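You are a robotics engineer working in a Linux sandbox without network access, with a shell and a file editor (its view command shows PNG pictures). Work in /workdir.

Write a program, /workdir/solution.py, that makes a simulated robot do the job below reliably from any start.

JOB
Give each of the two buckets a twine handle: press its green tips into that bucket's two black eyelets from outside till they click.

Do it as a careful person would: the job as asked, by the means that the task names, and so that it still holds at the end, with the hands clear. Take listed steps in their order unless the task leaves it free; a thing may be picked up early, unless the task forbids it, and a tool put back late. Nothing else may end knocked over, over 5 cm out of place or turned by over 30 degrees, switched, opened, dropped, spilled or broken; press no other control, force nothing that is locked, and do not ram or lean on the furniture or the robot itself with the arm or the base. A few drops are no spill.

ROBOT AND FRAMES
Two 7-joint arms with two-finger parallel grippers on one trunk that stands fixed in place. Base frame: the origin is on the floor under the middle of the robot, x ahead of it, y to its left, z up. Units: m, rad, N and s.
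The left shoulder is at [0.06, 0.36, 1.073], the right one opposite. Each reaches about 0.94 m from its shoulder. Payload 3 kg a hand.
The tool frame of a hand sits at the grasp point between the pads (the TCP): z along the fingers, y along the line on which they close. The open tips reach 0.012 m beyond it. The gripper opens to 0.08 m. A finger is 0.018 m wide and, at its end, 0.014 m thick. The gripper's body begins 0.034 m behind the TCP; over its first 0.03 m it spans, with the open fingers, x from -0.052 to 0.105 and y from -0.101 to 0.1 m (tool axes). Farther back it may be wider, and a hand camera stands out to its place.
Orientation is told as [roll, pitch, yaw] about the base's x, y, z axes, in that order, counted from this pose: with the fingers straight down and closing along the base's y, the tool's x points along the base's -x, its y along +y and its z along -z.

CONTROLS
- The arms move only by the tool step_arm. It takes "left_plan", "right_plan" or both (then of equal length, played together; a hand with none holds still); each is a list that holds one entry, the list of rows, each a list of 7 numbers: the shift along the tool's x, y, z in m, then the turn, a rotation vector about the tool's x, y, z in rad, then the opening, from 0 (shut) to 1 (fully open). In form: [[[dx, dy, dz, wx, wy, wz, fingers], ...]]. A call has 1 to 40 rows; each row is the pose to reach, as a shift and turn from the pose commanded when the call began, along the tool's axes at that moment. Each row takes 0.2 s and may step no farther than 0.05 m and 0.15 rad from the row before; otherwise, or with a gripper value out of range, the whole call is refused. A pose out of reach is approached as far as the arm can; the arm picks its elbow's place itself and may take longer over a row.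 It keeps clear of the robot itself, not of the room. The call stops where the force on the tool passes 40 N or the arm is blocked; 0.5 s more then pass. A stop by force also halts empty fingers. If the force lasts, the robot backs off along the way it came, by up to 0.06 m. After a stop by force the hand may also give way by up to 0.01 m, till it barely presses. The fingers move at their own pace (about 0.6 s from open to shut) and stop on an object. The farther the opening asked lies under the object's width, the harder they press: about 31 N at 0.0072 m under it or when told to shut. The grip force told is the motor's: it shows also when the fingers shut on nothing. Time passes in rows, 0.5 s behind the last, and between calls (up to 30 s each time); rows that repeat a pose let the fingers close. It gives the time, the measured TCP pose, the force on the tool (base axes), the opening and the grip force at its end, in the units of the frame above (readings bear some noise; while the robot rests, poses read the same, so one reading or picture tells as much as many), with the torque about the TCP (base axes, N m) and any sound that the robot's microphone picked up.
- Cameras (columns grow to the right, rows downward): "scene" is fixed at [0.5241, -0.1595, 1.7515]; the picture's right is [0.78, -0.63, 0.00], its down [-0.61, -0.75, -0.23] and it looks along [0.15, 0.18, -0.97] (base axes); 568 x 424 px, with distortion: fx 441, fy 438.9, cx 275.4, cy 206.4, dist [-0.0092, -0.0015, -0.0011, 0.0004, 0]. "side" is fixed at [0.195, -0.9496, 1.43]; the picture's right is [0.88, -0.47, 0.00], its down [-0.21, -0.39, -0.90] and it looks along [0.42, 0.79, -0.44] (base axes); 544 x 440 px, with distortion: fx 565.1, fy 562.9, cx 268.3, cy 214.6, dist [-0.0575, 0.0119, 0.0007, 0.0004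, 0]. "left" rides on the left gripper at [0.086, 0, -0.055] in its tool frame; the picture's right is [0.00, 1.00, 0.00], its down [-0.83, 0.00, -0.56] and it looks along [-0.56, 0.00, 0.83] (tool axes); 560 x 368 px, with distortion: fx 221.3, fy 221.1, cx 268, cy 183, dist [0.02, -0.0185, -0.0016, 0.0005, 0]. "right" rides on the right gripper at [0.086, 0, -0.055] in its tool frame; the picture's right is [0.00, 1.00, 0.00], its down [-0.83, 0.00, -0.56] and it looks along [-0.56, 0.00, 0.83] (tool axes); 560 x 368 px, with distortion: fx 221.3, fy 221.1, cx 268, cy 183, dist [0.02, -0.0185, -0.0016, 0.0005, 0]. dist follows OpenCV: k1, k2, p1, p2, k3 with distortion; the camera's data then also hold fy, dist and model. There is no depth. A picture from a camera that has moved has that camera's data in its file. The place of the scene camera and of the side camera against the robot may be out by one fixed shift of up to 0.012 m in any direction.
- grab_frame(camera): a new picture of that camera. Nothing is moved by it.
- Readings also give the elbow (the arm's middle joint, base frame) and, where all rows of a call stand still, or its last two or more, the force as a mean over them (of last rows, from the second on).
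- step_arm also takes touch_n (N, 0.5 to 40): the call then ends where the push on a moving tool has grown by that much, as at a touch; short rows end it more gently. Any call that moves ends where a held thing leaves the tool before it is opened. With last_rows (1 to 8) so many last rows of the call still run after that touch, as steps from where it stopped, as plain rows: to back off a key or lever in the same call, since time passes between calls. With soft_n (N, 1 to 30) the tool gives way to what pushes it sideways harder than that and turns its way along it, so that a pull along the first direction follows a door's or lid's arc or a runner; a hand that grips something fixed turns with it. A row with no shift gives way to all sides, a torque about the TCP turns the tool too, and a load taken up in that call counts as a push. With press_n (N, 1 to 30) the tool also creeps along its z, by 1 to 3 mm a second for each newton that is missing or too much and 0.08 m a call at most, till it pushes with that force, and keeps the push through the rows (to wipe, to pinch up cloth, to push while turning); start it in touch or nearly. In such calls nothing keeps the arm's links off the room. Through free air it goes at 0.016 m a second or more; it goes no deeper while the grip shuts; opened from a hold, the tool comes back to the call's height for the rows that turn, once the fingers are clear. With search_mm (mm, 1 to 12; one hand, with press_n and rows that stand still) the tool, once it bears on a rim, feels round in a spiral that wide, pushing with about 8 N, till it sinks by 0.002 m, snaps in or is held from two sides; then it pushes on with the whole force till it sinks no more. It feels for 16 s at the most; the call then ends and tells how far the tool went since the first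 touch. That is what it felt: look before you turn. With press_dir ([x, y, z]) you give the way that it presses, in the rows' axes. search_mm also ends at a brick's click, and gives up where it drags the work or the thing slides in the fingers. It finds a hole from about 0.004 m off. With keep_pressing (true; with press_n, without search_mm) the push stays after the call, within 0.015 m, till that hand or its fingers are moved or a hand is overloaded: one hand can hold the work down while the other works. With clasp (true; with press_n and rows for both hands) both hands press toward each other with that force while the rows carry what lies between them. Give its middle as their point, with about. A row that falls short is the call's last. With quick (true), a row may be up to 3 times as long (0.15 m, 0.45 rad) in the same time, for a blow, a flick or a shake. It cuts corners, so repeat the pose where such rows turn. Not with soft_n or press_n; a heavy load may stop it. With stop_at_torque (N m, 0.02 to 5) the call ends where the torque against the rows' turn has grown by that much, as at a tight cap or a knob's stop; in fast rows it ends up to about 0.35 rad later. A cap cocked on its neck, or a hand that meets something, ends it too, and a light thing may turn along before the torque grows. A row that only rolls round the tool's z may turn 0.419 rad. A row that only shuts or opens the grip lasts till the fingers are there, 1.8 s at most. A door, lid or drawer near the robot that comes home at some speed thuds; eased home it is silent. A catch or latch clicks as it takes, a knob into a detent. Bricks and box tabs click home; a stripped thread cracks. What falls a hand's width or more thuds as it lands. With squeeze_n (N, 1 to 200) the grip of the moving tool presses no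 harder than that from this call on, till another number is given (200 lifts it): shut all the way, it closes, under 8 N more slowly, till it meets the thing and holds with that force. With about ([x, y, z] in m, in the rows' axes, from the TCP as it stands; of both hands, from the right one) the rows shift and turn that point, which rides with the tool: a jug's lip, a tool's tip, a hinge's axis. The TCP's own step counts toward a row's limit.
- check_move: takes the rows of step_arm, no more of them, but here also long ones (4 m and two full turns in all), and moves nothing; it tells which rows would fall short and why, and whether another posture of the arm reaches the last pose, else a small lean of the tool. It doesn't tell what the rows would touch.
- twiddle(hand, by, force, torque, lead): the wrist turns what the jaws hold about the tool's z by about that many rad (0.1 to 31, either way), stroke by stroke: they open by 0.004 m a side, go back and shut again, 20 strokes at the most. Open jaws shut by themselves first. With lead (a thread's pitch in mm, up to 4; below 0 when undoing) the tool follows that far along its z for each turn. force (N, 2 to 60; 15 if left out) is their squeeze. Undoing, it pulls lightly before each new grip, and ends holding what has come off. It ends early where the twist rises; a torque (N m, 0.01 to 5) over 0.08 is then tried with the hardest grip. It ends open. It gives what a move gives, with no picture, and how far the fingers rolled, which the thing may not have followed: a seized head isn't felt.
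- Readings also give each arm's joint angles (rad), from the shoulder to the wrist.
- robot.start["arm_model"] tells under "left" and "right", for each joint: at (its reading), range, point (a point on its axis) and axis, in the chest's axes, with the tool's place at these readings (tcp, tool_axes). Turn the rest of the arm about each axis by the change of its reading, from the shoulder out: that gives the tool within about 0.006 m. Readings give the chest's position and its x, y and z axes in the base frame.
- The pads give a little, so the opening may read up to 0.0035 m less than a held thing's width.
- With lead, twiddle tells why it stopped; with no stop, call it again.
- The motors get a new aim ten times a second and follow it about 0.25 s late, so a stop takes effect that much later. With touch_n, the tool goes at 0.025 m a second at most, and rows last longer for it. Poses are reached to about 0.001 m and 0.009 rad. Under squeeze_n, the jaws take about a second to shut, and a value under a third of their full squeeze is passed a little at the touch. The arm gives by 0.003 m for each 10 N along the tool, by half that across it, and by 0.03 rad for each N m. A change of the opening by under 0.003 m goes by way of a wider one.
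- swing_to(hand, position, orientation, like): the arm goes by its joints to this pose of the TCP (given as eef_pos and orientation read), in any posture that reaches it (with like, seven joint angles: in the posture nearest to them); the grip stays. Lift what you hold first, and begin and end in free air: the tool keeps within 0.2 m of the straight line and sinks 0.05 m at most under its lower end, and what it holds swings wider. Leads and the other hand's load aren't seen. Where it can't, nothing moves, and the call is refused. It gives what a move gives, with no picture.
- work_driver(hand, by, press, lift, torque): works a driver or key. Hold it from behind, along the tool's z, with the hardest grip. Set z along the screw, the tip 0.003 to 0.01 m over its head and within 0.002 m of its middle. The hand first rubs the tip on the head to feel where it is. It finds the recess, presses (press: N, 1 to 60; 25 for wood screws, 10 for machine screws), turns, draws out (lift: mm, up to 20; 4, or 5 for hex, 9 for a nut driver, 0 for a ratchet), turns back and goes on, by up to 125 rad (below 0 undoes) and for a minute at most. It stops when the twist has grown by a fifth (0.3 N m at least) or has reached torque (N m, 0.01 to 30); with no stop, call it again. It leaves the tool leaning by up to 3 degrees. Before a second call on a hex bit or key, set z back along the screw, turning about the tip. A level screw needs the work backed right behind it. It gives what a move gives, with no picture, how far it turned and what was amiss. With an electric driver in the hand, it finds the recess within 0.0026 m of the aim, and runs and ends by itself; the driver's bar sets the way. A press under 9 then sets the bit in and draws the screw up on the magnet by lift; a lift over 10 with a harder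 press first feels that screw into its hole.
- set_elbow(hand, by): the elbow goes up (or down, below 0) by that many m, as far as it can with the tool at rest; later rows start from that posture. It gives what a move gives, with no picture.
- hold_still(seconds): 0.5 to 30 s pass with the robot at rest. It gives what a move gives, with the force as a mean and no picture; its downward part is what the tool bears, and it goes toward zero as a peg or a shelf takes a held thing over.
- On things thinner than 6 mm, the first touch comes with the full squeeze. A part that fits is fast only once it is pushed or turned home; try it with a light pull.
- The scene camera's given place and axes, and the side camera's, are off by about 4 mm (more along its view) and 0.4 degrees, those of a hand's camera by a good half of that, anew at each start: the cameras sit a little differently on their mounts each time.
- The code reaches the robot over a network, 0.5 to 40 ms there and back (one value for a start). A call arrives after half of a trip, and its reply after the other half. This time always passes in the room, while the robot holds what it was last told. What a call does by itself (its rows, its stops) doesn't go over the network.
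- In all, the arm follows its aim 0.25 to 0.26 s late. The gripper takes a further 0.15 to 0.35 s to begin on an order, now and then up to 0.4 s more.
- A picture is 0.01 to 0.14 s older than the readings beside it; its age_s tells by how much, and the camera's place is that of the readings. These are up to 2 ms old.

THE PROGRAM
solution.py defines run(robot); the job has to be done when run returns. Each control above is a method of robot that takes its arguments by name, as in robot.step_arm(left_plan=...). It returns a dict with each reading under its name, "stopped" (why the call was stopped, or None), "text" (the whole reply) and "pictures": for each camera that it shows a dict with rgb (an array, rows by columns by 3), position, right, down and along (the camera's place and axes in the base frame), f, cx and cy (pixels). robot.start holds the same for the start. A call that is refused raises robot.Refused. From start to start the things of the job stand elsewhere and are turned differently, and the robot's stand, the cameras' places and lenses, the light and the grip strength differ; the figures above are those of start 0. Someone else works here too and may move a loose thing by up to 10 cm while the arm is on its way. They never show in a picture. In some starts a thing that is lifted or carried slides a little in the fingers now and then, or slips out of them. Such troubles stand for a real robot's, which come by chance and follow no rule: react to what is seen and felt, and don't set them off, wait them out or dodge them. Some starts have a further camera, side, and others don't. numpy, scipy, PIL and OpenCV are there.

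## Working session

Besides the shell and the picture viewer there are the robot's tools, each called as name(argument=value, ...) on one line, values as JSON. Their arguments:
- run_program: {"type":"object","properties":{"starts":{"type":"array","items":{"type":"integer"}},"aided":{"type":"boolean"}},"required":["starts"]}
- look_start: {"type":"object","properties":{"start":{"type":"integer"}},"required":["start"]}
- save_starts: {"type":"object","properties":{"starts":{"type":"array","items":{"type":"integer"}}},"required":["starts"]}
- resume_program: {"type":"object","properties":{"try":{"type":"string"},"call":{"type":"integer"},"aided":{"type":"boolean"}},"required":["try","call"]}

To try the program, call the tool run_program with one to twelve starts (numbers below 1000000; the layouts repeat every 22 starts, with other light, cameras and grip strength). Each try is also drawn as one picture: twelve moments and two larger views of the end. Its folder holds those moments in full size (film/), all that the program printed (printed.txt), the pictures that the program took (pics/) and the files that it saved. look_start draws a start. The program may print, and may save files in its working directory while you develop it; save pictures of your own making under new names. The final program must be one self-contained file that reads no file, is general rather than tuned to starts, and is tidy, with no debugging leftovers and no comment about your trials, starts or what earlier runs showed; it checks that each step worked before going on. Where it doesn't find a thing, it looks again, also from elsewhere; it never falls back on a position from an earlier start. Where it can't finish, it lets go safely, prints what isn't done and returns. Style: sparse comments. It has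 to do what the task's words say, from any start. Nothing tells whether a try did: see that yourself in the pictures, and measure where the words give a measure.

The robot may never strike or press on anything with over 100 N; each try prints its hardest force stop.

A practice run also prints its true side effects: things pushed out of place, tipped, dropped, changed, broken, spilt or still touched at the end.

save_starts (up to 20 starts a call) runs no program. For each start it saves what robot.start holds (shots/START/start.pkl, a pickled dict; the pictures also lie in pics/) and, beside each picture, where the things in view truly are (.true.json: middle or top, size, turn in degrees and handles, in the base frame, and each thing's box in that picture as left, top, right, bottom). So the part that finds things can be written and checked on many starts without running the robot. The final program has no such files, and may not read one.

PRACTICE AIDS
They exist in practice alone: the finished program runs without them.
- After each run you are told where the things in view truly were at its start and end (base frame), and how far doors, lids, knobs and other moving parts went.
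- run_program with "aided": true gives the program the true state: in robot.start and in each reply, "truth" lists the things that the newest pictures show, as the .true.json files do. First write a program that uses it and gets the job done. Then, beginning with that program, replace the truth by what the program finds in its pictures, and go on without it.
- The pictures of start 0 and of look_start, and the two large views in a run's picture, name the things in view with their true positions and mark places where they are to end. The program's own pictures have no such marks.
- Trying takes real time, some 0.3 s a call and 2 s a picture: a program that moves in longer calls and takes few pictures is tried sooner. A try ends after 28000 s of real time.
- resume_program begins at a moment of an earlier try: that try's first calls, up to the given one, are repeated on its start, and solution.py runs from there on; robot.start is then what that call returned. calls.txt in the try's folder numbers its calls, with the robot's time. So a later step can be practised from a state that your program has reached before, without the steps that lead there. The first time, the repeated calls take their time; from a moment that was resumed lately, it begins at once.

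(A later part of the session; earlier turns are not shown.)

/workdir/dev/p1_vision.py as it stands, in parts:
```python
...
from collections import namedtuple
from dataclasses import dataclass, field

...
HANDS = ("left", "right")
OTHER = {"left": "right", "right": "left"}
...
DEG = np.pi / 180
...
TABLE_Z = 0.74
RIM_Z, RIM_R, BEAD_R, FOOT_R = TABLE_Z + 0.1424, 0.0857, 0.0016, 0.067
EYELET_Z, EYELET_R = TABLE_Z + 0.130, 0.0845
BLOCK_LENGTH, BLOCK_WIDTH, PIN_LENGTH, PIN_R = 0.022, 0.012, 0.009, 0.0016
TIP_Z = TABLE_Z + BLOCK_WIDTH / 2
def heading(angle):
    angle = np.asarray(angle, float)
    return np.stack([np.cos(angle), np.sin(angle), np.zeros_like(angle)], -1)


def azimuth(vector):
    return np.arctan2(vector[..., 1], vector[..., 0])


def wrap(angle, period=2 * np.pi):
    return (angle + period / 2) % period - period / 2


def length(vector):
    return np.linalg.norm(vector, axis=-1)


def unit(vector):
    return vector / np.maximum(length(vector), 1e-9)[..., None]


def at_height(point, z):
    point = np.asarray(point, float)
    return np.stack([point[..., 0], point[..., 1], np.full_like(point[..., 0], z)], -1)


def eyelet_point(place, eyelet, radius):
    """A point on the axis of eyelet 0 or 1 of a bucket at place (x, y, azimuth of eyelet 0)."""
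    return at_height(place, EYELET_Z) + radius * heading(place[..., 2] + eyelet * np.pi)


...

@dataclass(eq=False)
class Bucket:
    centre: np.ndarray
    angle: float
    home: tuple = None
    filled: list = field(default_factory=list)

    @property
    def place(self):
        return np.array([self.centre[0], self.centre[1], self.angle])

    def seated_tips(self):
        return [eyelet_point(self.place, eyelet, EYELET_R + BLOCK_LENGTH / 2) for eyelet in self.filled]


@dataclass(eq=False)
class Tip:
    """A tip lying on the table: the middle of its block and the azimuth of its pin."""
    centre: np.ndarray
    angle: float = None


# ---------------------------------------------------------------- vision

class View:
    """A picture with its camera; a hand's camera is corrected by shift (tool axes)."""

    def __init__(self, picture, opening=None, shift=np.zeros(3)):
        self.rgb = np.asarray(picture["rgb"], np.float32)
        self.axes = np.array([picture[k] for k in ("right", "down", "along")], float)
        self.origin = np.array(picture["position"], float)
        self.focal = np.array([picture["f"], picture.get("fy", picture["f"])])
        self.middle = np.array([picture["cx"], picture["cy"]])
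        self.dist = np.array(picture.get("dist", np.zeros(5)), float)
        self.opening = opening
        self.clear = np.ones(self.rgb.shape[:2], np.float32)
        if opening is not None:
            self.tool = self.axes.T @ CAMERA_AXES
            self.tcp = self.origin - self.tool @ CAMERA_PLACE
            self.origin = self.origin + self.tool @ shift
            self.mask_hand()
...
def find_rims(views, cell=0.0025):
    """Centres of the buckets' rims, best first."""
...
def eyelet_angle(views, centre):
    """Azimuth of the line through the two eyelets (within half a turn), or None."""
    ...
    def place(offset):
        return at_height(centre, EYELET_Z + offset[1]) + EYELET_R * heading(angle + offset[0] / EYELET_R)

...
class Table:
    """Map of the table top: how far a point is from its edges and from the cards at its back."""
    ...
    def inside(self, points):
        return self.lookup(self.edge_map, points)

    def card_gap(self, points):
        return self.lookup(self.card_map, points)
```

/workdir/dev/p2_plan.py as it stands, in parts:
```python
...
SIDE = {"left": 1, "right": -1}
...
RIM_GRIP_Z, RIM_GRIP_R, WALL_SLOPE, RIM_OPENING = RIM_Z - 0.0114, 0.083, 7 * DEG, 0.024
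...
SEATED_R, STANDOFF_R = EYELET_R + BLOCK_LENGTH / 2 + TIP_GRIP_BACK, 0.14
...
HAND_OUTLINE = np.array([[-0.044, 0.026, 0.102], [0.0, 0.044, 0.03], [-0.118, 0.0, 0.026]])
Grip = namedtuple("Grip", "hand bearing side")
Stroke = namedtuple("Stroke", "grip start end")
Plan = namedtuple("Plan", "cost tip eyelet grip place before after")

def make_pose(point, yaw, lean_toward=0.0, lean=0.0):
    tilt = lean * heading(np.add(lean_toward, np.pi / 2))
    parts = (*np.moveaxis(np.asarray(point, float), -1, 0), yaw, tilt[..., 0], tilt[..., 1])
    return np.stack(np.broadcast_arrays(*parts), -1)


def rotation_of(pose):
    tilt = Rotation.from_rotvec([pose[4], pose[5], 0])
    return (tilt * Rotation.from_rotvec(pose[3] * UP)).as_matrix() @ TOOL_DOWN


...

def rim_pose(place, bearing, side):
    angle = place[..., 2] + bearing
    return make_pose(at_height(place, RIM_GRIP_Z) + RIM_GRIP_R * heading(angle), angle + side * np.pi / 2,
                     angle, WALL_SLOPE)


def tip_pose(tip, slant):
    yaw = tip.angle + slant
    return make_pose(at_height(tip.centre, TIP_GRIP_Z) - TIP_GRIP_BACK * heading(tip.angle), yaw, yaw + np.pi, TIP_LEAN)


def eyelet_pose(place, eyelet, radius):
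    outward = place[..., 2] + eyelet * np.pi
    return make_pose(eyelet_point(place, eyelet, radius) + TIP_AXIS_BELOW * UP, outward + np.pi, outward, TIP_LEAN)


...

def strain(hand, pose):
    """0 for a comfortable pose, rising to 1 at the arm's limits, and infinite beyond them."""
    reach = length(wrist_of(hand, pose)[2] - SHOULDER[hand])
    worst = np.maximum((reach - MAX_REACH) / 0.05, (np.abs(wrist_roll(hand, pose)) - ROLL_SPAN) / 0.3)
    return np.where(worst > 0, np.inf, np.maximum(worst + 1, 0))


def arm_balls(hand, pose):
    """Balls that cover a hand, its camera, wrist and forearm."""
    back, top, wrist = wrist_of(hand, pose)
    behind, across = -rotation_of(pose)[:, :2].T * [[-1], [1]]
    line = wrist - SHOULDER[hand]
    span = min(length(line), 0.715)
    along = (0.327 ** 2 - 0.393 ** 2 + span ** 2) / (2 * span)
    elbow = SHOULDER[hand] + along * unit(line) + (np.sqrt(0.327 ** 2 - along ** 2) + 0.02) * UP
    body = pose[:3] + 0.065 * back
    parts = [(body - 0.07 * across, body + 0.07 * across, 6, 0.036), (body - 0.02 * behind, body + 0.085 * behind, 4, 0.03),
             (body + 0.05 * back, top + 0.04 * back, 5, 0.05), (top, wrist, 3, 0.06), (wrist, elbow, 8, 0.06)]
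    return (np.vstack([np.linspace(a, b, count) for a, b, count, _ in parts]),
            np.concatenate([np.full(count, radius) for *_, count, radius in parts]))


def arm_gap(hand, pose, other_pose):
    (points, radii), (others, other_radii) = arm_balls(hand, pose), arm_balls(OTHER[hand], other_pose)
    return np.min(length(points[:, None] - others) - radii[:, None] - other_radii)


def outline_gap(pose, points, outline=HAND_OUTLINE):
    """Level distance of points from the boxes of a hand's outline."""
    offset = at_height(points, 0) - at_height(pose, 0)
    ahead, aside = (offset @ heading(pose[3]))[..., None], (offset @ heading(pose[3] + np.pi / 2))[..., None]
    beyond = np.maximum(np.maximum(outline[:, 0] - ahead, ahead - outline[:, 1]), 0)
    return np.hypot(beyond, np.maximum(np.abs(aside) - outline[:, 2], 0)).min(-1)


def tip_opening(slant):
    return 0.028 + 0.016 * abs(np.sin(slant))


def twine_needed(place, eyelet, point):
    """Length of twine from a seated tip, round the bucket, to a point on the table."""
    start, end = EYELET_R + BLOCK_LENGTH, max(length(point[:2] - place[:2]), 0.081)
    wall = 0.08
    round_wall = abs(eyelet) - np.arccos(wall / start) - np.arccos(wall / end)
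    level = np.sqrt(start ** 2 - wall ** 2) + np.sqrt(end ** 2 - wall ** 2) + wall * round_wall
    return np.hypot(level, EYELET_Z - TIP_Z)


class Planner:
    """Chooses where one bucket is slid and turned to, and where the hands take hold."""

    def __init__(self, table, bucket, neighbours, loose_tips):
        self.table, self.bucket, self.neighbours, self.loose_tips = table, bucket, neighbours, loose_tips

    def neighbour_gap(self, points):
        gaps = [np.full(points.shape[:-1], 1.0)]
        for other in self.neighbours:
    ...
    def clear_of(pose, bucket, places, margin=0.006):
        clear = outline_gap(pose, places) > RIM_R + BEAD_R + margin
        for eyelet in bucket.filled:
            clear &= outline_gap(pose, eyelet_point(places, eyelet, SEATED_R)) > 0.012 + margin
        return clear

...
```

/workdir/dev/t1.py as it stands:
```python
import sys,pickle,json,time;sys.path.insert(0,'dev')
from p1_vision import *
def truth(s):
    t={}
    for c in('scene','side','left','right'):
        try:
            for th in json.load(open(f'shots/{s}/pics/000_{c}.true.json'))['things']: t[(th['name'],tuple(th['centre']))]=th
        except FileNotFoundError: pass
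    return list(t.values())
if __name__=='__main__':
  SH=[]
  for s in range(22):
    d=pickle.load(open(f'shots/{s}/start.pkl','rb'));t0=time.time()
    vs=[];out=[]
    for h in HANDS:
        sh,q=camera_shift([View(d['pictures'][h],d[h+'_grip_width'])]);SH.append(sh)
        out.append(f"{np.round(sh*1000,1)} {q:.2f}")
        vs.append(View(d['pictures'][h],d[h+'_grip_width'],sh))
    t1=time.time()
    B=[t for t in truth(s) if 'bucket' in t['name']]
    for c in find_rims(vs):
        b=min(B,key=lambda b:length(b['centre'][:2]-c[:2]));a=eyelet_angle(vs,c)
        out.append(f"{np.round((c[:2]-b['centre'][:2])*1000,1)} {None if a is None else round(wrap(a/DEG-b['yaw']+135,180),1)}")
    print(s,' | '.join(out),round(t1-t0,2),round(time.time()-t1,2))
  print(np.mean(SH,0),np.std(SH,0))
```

```bash
cd /workdir && python3 - <<'EOF'
import re
s=open('dev/p2_plan.py').read()
head=s[:s.index('class Planner:')]
head=head.replace('''Stroke = namedtuple("Stroke", "grip start end")
Plan = namedtuple("Plan", "cost tip eyelet grip place before after")''','''Stroke = namedtuple("Stroke", "grip end")
Plan = namedtuple("Plan", "cost tip eyelet turning holding")''')
head=head.replace("behind, across = -rotation_of(pose)[:, :2].T * [[-1], [1]]","behind, across = rotation_of(pose)[:, :2].T")
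a=head.index('def twine_needed'); 
head=head[:a]+'''def twine_needed(wound, distance):
    """Length of twine from a seated tip, by this angle round the bucket, to a tip on the table."""
    wall = 0.08
    ends = np.array([EYELET_R + BLOCK_LENGTH, max(distance, wall)])
    level = np.sum(np.sqrt(ends ** 2 - wall ** 2) - wall * np.arccos(wall / ends)) + wall * abs(wound)
    return np.hypot(level, EYELET_Z - TIP_Z)


def places_between(start, goal):
    count = int(max(length(goal[:2] - start[:2]) / 0.008, abs(goal[2] - start[2]) / (4 * DEG))) + 1
    return np.linspace(start, goal, count + 1)


def spots_round(centre, reach, spacing=0.016):
    span = np.arange(-(reach // spacing), reach // spacing + 1) * spacing
    offsets = np.array(list(itertools.product(span, span)))
    return centre[:2] + offsets[length(offsets) <= reach]


'''
body='''@dataclass
class Planner:
    """Chooses where one bucket is slid and turned to, and where the hands take hold."""
    table: Table
    bucket: Bucket
    neighbour: Bucket
    loose_tips: list

    def without(self, tip):
        return replace(self, loose_tips=[other for other in self.loose_tips if other is not tip])

    def neighbour_gap(self, points):
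        gaps = [length(points[..., :2] - point[:2]) - 0.016 for point in self.neighbour.seated_tips()]
        return np.min([length(points[..., :2] - self.neighbour.centre[:2]) - RIM_R - BEAD_R, *gaps], 0)

    def has_room(self, places, slack=0.0):
        """Whether the bucket fits at these places, or is at least no more cramped than now."""
        places = np.vstack([self.bucket.place, places])
        rooms = [self.neighbour_gap(places) - RIM_R - 0.008, self.table.inside(places) - FOOT_R + 0.005,
                 self.table.card_gap(places) - FOOT_R - 0.01]
        rooms += [length(places[:, :2] - tip.centre[:2]) - FOOT_R - 0.022 for tip in self.loose_tips]
        rooms += [self.neighbour_gap(eyelet_point(places, eyelet, EYELET_R + BLOCK_LENGTH)) - 0.008
                  for eyelet in self.bucket.filled]
        return np.all([room[1:] >= min(room[0], 0) - slack for room in rooms], 0)

    def grip_strain(self, grip, places, slack=0.0):
        outer_finger = at_height(places, 0) + (RIM_GRIP_R + 0.021) * heading(places[..., 2] + grip.bearing)
        fits = np.minimum(self.neighbour_gap(outer_finger) - 0.015, self.table.card_gap(outer_finger) - 0.035) > -slack
        return np.where(fits, strain(grip.hand, rim_pose(places, grip), slack), np.inf)

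    def can_make(self, stroke, start, slack):
        path = places_between(start, stroke.end)
        return self.has_room(path, slack).all() and np.isfinite(self.grip_strain(stroke.grip, path, slack)).all()

    def route(self, goal):
        """Strokes that slide and turn the bucket to goal, or None."""
        now = self.bucket.place
        if length(goal[:2] - now[:2]) < 0.002 and abs(goal[2] - now[2]) < 6 * DEG:
            return []
        if not self.has_room(places_between(now, goal), 0.002).all():
            return None
        grips = [Grip(hand, way * bearing * DEG, side) for hand in HANDS for bearing in range(20, 161, 10)
                 for way in (-1, 1) for side in (-1, 1)]
        for count in range(1, 5):
            strokes = []
            for start, end in itertools.pairwise(np.linspace(now, goal, count + 1)):
                path = places_between(start, end)
                costs = [self.grip_strain(grip, path).max() + 0.3 * abs(np.cos(grip.bearing)) for grip in grips]
                if min(costs) < 0.9 + 0.1 * count:
                    strokes.append(Stroke(grips[np.argmin(costs)], end))
            if len(strokes) == count:
                return strokes
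        return None

    def route_home(self, spare):
        """Strokes that put the bucket back, up to spare farther from its neighbour than it stood."""
        home, now = self.bucket.home, self.bucket.place
        wanted = home[:2] + spare * unit(home[:2] - self.neighbour.centre[:2])
        nearest = now[2] + wrap(home[2] - now[2])
        turns = [nearest + whole * 2 * np.pi + off * DEG for whole in (-1, 0, 1) for off in (0, -15, 15)]
        goals = [np.array([*centre, turn]) for centre in spots_round(home, 0.036, 0.008) for turn in turns
                 if abs(turn - now[2]) < 280 * DEG]
        goals.sort(key=lambda goal: length(goal[:2] - wanted) / 0.02 + abs(goal[2] - now[2]) / (90 * DEG)
                   + abs(wrap(goal[2] - home[2])) / (15 * DEG))
        return next((strokes for strokes in map(self.route, goals) if strokes is not None), None)

    def hand_fits(self, hand, pose, opening):
        """Whether the hand can go down to the table at pose; this bucket is left out."""
        corners = [pose[:3] + ahead * heading(pose[3]) + way * half * heading(pose[3] + np.pi / 2)
                   for *ends, half in HAND_OUTLINE for ahead in ends for way in (-1, 1)]
        fingers = np.array([[-0.009, 0.009, opening / 2 + 0.014]])
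        return (np.isfinite(strain(hand, pose)) and self.table.card_gap(np.array(corners)).min() > 0
                and clear_of(pose, self.neighbour, self.neighbour.place, 0.006)
                and all(outline_gap(pose, tip.centre, fingers) > 0.009 for tip in self.loose_tips))

    def slants(self, hand, tip):
        """Angles between hand and tip at which it can be taken; the closing fingers straighten it."""
        return [slant for slant in np.array([0, 10, -10, 20, -20, 30, -30]) * DEG
                if self.without(tip).hand_fits(hand, tip_pose(tip, slant), tip_opening(slant))]

    def slant_now(self, hand, tip):
        """The least slant at which the tip can be taken as the bucket stands now, or None."""
        return next((slant for slant in self.slants(hand, tip)
                     if clear_of(tip_pose(tip, slant), self.bucket, self.bucket.place, 0.003)), None)

    def work_places(self, hand, tip, centres):
        """Yields the costs, for these centres, of each way to hold the bucket with an eyelet facing the hand."""
        bucket, now = self.bucket, self.bucket.place
        for eyelet, facing in itertools.product({0, 1} - set(bucket.filled), np.arange(20, 181, 10) * DEG * SIDE[hand]):
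            rotation = wrap(facing - now[2] - eyelet * np.pi)
            places = at_height(centres, now[2] + rotation)
            fingers, camera = (eyelet_point(places, eyelet, STANDOFF_R + reach) for reach in (0, 0.1))
            over_table = self.table.inside(fingers)
            fits = (self.has_room(places) & (over_table > 0.02) & (self.neighbour_gap(fingers) > 0.035)
                    & (self.table.card_gap(camera) > 0))
            costs = np.where(fits, np.maximum(0.06 - over_table, 0) / 0.02, np.inf)
            costs += 1.5 * strain(hand, eyelet_pose(places, eyelet, STANDOFF_R))
            costs += (abs(rotation) + abs(now[2] + rotation - bucket.home[2])) / (90 * DEG)
            wound = 0
            if bucket.filled:
                wound = wrap(azimuth(tip.centre - bucket.centre) - now[2] - bucket.filled[0] * np.pi) - rotation
                costs += max(twine_needed(wound, length((tip.centre - bucket.centre)[:2])) - 0.31, 0) / 0.03
            for offset, side in itertools.product((-30, -18, 18, 30), (-1, 1)):
                grip = Grip(OTHER[hand], (eyelet + 1) * np.pi + offset * DEG, side)
                over_twine = offset * wound > 0
                yield costs + 1.5 * self.grip_strain(grip, places) + abs(offset) / 20 + over_twine, eyelet, grip, places

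    def plan(self, hand, tip):
        """The cheapest way to get this tip into an eyelet, or None.

        The bucket is turned and set aside, the tip is taken, and the other hand brings the bucket to it.
        """
        now, later = self.bucket.place, self.without(tip)
        centres = spots_round(now, 0.13)
        poses = {slant: tip_pose(tip, slant) for slant in self.slants(hand, tip)}
        if not poses:
            return None
        aside_costs = np.min([np.where(outline_gap(pose, centres) > RIM_R + BEAD_R + 0.008,
                                       abs(slant) / (15 * DEG) + strain(hand, pose), np.inf)
                              for slant, pose in poses.items()], 0)
        aside_costs[~replace(self, bucket=replace(self.bucket, filled=[])).has_room(at_height(centres, 0))] = np.inf
        slides = aside_costs + length(centres - now[:2]) / 0.04 + length(centres[:, None] - centres) / 0.035
        options = [(total, index, eyelet, Stroke(grip, places[index]))
                   for costs, eyelet, grip, places in later.work_places(hand, tip, centres)
                   for index, total in enumerate(costs + slides.min(1)) if np.isfinite(total)]
        for cost, index, eyelet, holding in sorted(options, key=lambda option: option[0])[:1500]:
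            aside = at_height(centres[slides[index].argmin()], holding.end[2])
            if (any(clear_of(pose, self.bucket, aside, 0.008) for pose in poses.values())
                    and later.can_make(holding, aside, 0.001)
                    and arm_gap(hand, eyelet_pose(holding.end, eyelet, SEATED_R), rim_pose(holding.end, holding.grip)) > 0.03
                    and (turning := self.route(aside)) is not None):
                return Plan(cost, tip, eyelet, turning, holding)
        return None

    def best_plan(self, hand, tips):
        """The plan for one of the tips that also leaves the other easiest to fit."""
        def with_sequel(plan):
            end = plan.holding.end
            bucket = replace(self.bucket, centre=at_height(end, TABLE_Z), angle=end[2], filled=[plan.eyelet])
            later = replace(self.without(plan.tip), bucket=bucket)
            sequels = [later.plan(hand, tip) for tip in tips if tip is not plan.tip]
            return plan.cost + sum(sequel.cost if sequel else 20 for sequel in sequels)

        return min(filter(None, (self.plan(hand, tip) for tip in tips)), key=with_sequel, default=None)
'''
head=head.replace('''def rim_pose(place, bearing, side):
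    angle = place[..., 2] + bearing
    return make_pose(at_height(place, RIM_GRIP_Z) + RIM_GRIP_R * heading(angle), angle + side * np.pi / 2,''','''def rim_pose(place, grip):
    angle = place[..., 2] + grip.bearing
    return make_pose(at_height(place, RIM_GRIP_Z) + RIM_GRIP_R * heading(angle), angle + grip.side * np.pi / 2,''')
head=head.replace('''def strain(hand, pose):''','''def strain(hand, pose, slack=0.0):''').replace("np.where(worst > 0, np.inf,","np.where(worst > slack / 0.05, np.inf,")
head=head.replace('''def tip_opening(slant):''','''def clear_of(pose, bucket, place, margin):
    """Whether a hand that is down at the table stays clear of the bucket standing at place."""
    gaps = [outline_gap(pose, eyelet_point(place, eyelet, SEATED_R)) - 0.012 for eyelet in bucket.filled]
    return min([outline_gap(pose, place) - RIM_R - BEAD_R, *gaps]) > margin


def tip_opening(slant):''')
open('dev/p2_plan.py','w').write(head+body)
v=open('dev/p1_vision.py').read()
v=v.replace("from dataclasses import dataclass, field","from dataclasses import dataclass, field, replace")
open('dev/p1_vision.py','w').write(v)
EOF
cat > dev/t5.py <<'EOF'
import sys,pickle,time;sys.path.insert(0,'dev')
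exec(open('dev/p1_vision.py').read()+open('dev/p2_plan.py').read())
from t1 import truth
def st(ss,b):
    f=lambda pl:f"({(pl[0]-b.home[0])*1000:.0f},{(pl[1]-b.home[1])*1000:.0f},{(pl[2]-b.home[2])/DEG:.0f})"
    return 'None' if ss is None else ''.join(s.grip.hand[0]+f(s.end) for s in ss)
def show(p,b):
    if p is None: return 'NONE'
    return f"c{p.cost:.1f} psi{wrap(p.holding.end[2]+p.eyelet*np.pi)/DEG:.0f} off{wrap(p.holding.grip.bearing,np.pi)/DEG:.0f} "+st(p.turning,b)+'|'+st([p.holding],b)
for s in range(22):
    d=pickle.load(open(f'shots/{s}/start.pkl','rb'))
    vs=[View(d['pictures'][h],d[h+'_grip_width']) for h in HANDS]
    bs=sorted([Bucket(c,eyelet_angle(vs,c) or 0) for c in find_rims(vs)[:2]],key=lambda b:-b.centre[1]);tb=Table(vs,bs)
    T=sorted([t for t in truth(s) if t['name']=='handle tip'],key=lambda t:-t['centre'][1])
    tips=[Tip(np.array(t['centre']),(t['yaw']+180)*DEG) for t in T]
    if s in(1,2,3,8,16,17): tips[0].angle=-150*DEG;tips[1].angle=-150*DEG
    for h,b,o,mine in(('left',bs[0],bs[1],tips[:2]),('right',bs[1],bs[0],tips[2:])):
        b.home=b.place;out=[];t0=time.time()
        for k in range(2):
            p=Planner(tb,b,o,tips).best_plan(h,mine);out.append(show(p,b))
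            if p is None: break
            mine.remove(p.tip);tips=[t for t in tips if t is not p.tip];b.filled.append(p.eyelet);b.centre=at_height(p.holding.end,TABLE_Z);b.angle=p.holding.end[2]
        r=Planner(tb,b,o,tips).route_home(0.025 if h=='left' else 0)
        print(s,h[0],' ; '.join(out),'home',st(r,b),f'{time.time()-t0:.1f}s')
        if r: b.centre=at_height(r[-1].end,TABLE_Z);b.angle=r[-1].end[2]
EOF
python3 dev/t5.py
```

```text
0 l c3.4 psi90 off-18 l(-16,0,-62)|r(-16,0,-62) ; c7.8 psi60 off-18 l(16,-16,88)|r(0,-16,88) home l(0,24,0) 0.6s
0 r c2.2 psi-110 off18 l(0,0,58)|l(0,0,58) ; c4.7 psi-50 off-18 r(-48,48,-62)|l(-48,48,-62) home r(0,0,-0) 0.7s
1 l c2.2 psi130 off-18 r(0,-16,-37)|r(0,-16,-37) ; c4.4 psi50 off18 l(-64,-32,63)|r(-64,-32,63) home l(0,24,0) 0.6s
1 r c2.5 psi-60 off18 r(0,0,-71)|l(0,0,-71) ; c6.9 psi-50 off-18 r(-32,48,-241)|l(-32,48,-241) home r(0,0,-360) 0.7s
2 l c1.9 psi120 off-18 r(0,0,-47)|r(0,0,-47) ; c5.0 psi50 off18 r(-48,16,63)|r(-48,16,63) home l(0,24,0) 0.9s
2 r c2.5 psi-60 off18 r(0,0,-69)|l(0,0,-69) ; c7.1 psi-110 off18 r(-64,32,61)|l(-64,32,61) home r(0,0,0) 0.7s
3 l c2.0 psi120 off-18 r(0,0,-48)|r(0,0,-48) ; c5.1 psi50 off18 l(-80,-48,62)|r(-80,-48,62) home l(0,24,0) 0.7s
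3 r c2.6 psi-60 off18 r(0,0,-72)|l(0,0,-72) ; c5.3 psi-130 off30 r(0,32,38)|l(0,32,38) home r(0,0,0) 0.7s
4 l c2.1 psi110 off-18 l(0,0,-55)|r(0,0,-55) ; c5.9 psi30 off18 l(-96,-48,45)|r(-96,-48,45) home l(0,24,0) 0.6s
4 r c2.6 psi-60 off18 r(0,0,-70)|l(0,0,-70) ; c4.4 psi-130 off30 r(-16,16,40)|l(-16,16,40) home r(0,0,-0) 0.7s
5 l c2.5 psi100 off-18 l(0,0,-68)|r(0,0,-68) ; c5.5 psi60 off-18 l(16,-16,72)|r(0,-16,72) home l(0,24,0) 0.7s
5 r c2.2 psi-110 off18 l(0,0,59)|l(0,0,59) ; c3.9 psi-70 off-18 r(16,16,-81)|l(16,16,-81) home r(0,0,0) 0.8s
6 l c2.5 psi100 off-18 l(0,0,-68)|r(0,0,-68) ; c4.8 psi30 off18 l(-80,-32,42)|r(-80,-32,42) home l(0,24,0) 0.6s
6 r c2.5 psi-120 off18 l(-16,16,49)|l(-16,16,49) ; c4.0 psi-50 off-18 r(-48,48,-61)|l(-48,48,-61) home r(0,0,-0) 0.7s
7 l c2.5 psi100 off-18 l(0,0,-67)|r(0,0,-67) ; c5.1 psi20 off18 l(-96,-32,33)|r(-96,-32,33) home l(0,24,0) 0.6s
7 r c4.4 psi-90 off18 l(32,32,78)|l(32,32,78) ; c7.4 psi-90 off18 r(56,32,-12)r(80,32,-102)|l(48,32,-102) home r(0,0,0) 1.0s
8 l c2.2 psi110 off-18 r(0,0,-58)|r(0,0,-58) ; c4.0 psi50 off18 r(-32,16,62)|r(-32,16,62) home l(0,24,0) 0.7s
8 r c3.2 psi-110 off18 l(-16,16,55)|l(-16,16,55) ; c4.4 psi-40 off-18 r(-64,48,-55)|l(-64,48,-55) home r(0,0,0) 1.0s
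9 l c3.4 psi100 off-18 r(32,-16,-46)|r(32,-16,-46) ; c6.8 psi90 off-18 r(40,-8,39)l(48,0,124)|r(16,16,124) home l(8,24,0) 0.8s
9 r c3.3 psi-100 off18 r(-16,32,67)|l(-16,32,67) ; c4.2 psi-20 off-18 r(-80,16,-33)|l(-80,16,-33) home r(0,0,0) 0.7s
10 l c2.7 psi130 off-18 r(16,-16,-37)|r(16,-16,-37) ; c5.4 psi40 off18 l(-96,-48,53)|r(-96,-48,53) home l(0,24,0) 0.6s
10 r c2.7 psi-60 off18 r(0,0,-73)|l(0,0,-73) ; c4.3 psi-110 off18 r(-48,16,57)|l(-48,16,57) home r(0,0,0) 0.7s
11 l c1.7 psi110 off-18 r(0,0,-38)|r(0,0,-38) ; c6.5 psi50 off18 l(-96,-48,82)|r(-96,-48,82) home r(0,24,0) 0.6s
11 r c2.5 psi-60 off18 r(0,0,-71)|l(0,0,-71) ; c6.5 psi-50 off-18 r(0,16,-241)|l(-16,16,-241) home r(0,0,-360) 0.7s
12 l c2.8 psi130 off-18 r(0,-16,-37)|r(0,-16,-37) ; c6.3 psi30 off18 l(-96,-48,43)|r(-96,-48,43) home l(0,24,0) 0.7s
12 r c3.9 psi-100 off18 l(0,0,61)|l(0,0,61) ; c5.9 psi-50 off-18 r(-32,48,-69)|l(-32,48,-69) home r(0,0,0) 0.7s
13 l c2.5 psi120 off-18 l(-16,-16,-47)|r(-16,-16,-47) ; c4.4 psi30 off18 l(-80,-64,43)|r(-80,-64,43) home l(0,24,0) 0.6s
13 r c3.1 psi-130 off18 l(-32,48,19)|l(-32,48,19) ; c4.6 psi-30 off-18 r(-112,64,-61)|l(-112,64,-61) home r(0,0,0) 0.8s
14 l c4.9 psi20 off18 l(-96,-48,30)|r(-96,-48,30) ; c5.8 psi110 off-18 l(-64,-16,-60)|r(-64,-16,-60) home l(0,24,-0) 0.6s
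14 r c3.0 psi-120 off18 l(0,0,50)|l(0,0,50) ; c4.4 psi-70 off-18 r(0,16,-80)|l(0,16,-80) home r(0,0,0) 0.7s
15 l c2.8 psi80 off-18 r(0,0,-74)|r(0,0,-74) ; c7.4 psi70 off18 r(16,0,11)l(32,0,96)|r(-32,32,96) home l(0,24,0) 0.7s
15 r c3.8 psi-80 off18 r(-16,16,65)|l(-16,16,65) ; c5.0 psi-50 off-18 r(-48,32,-85)|l(-48,32,-85) home r(0,0,0) 0.7s
16 l c2.2 psi110 off-18 r(0,0,-58)|r(0,0,-58) ; c4.2 psi60 off18 l(-16,0,72)|r(-16,0,72) home l(0,24,0) 0.6s
16 r c2.7 psi-80 off18 r(0,0,81)|l(0,0,81) ; c4.7 psi-60 off-18 r(0,16,-79)|l(-16,16,-79) home r(0,0,0) 0.7s
17 l c2.8 psi110 off-18 l(0,0,-53)|r(0,0,-53) ; c3.9 psi30 off18 l(-48,0,47)|r(-48,0,47) home l(0,24,0) 0.6s
17 r c2.2 psi-110 off18 l(0,0,49)|l(0,0,49) ; c4.3 psi-60 off-18 r(-16,0,-81)|l(-16,0,-81) home r(0,0,0) 0.7s
18 l c4.7 psi60 off-18 l(0,-16,73)|r(0,-16,73) ; c9.0 psi20 off18 l(-96,-64,213)|r(-96,-64,213) home l(0,24,360) 0.6s
18 r c2.1 psi-110 off18 l(0,0,55)|l(0,0,55) ; c5.2 psi-60 off-18 r(-64,48,-75)|l(-64,48,-75) home r(0,0,0) 0.7s
19 l c2.2 psi130 off-18 r(0,-16,-38)|r(0,-16,-38) ; c4.9 psi40 off18 l(-96,-32,52)|r(-96,-32,52) home l(0,24,0) 0.6s
19 r c2.6 psi-60 off18 r(0,0,-73)|l(0,0,-73) ; c6.5 psi-140 off30 r(-16,32,27)|l(-16,32,27) home r(0,0,-0) 0.7s
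20 l c2.7 psi80 off-18 l(0,0,-61)|r(0,0,-61) ; c5.4 psi60 off18 l(-32,0,99)|r(-48,0,99) home l(8,24,0) 0.6s
20 r c2.2 psi-120 off18 l(0,0,49)|l(0,0,49) ; c3.9 psi-50 off-18 r(-16,0,-61)|l(-16,0,-61) home r(0,0,-0) 0.7s
21 l c3.3 psi140 off-18 r(0,-16,-27)|r(0,-16,-27) ; c5.2 psi40 off18 l(-96,-32,53)|r(-96,-32,53) home l(0,24,0) 1.0s
21 r c2.7 psi-60 off18 r(0,0,-74)|l(0,0,-74) ; c4.3 psi-110 off18 r(-48,16,56)|l(-48,16,56) home r(0,0,-0) 0.7s
```

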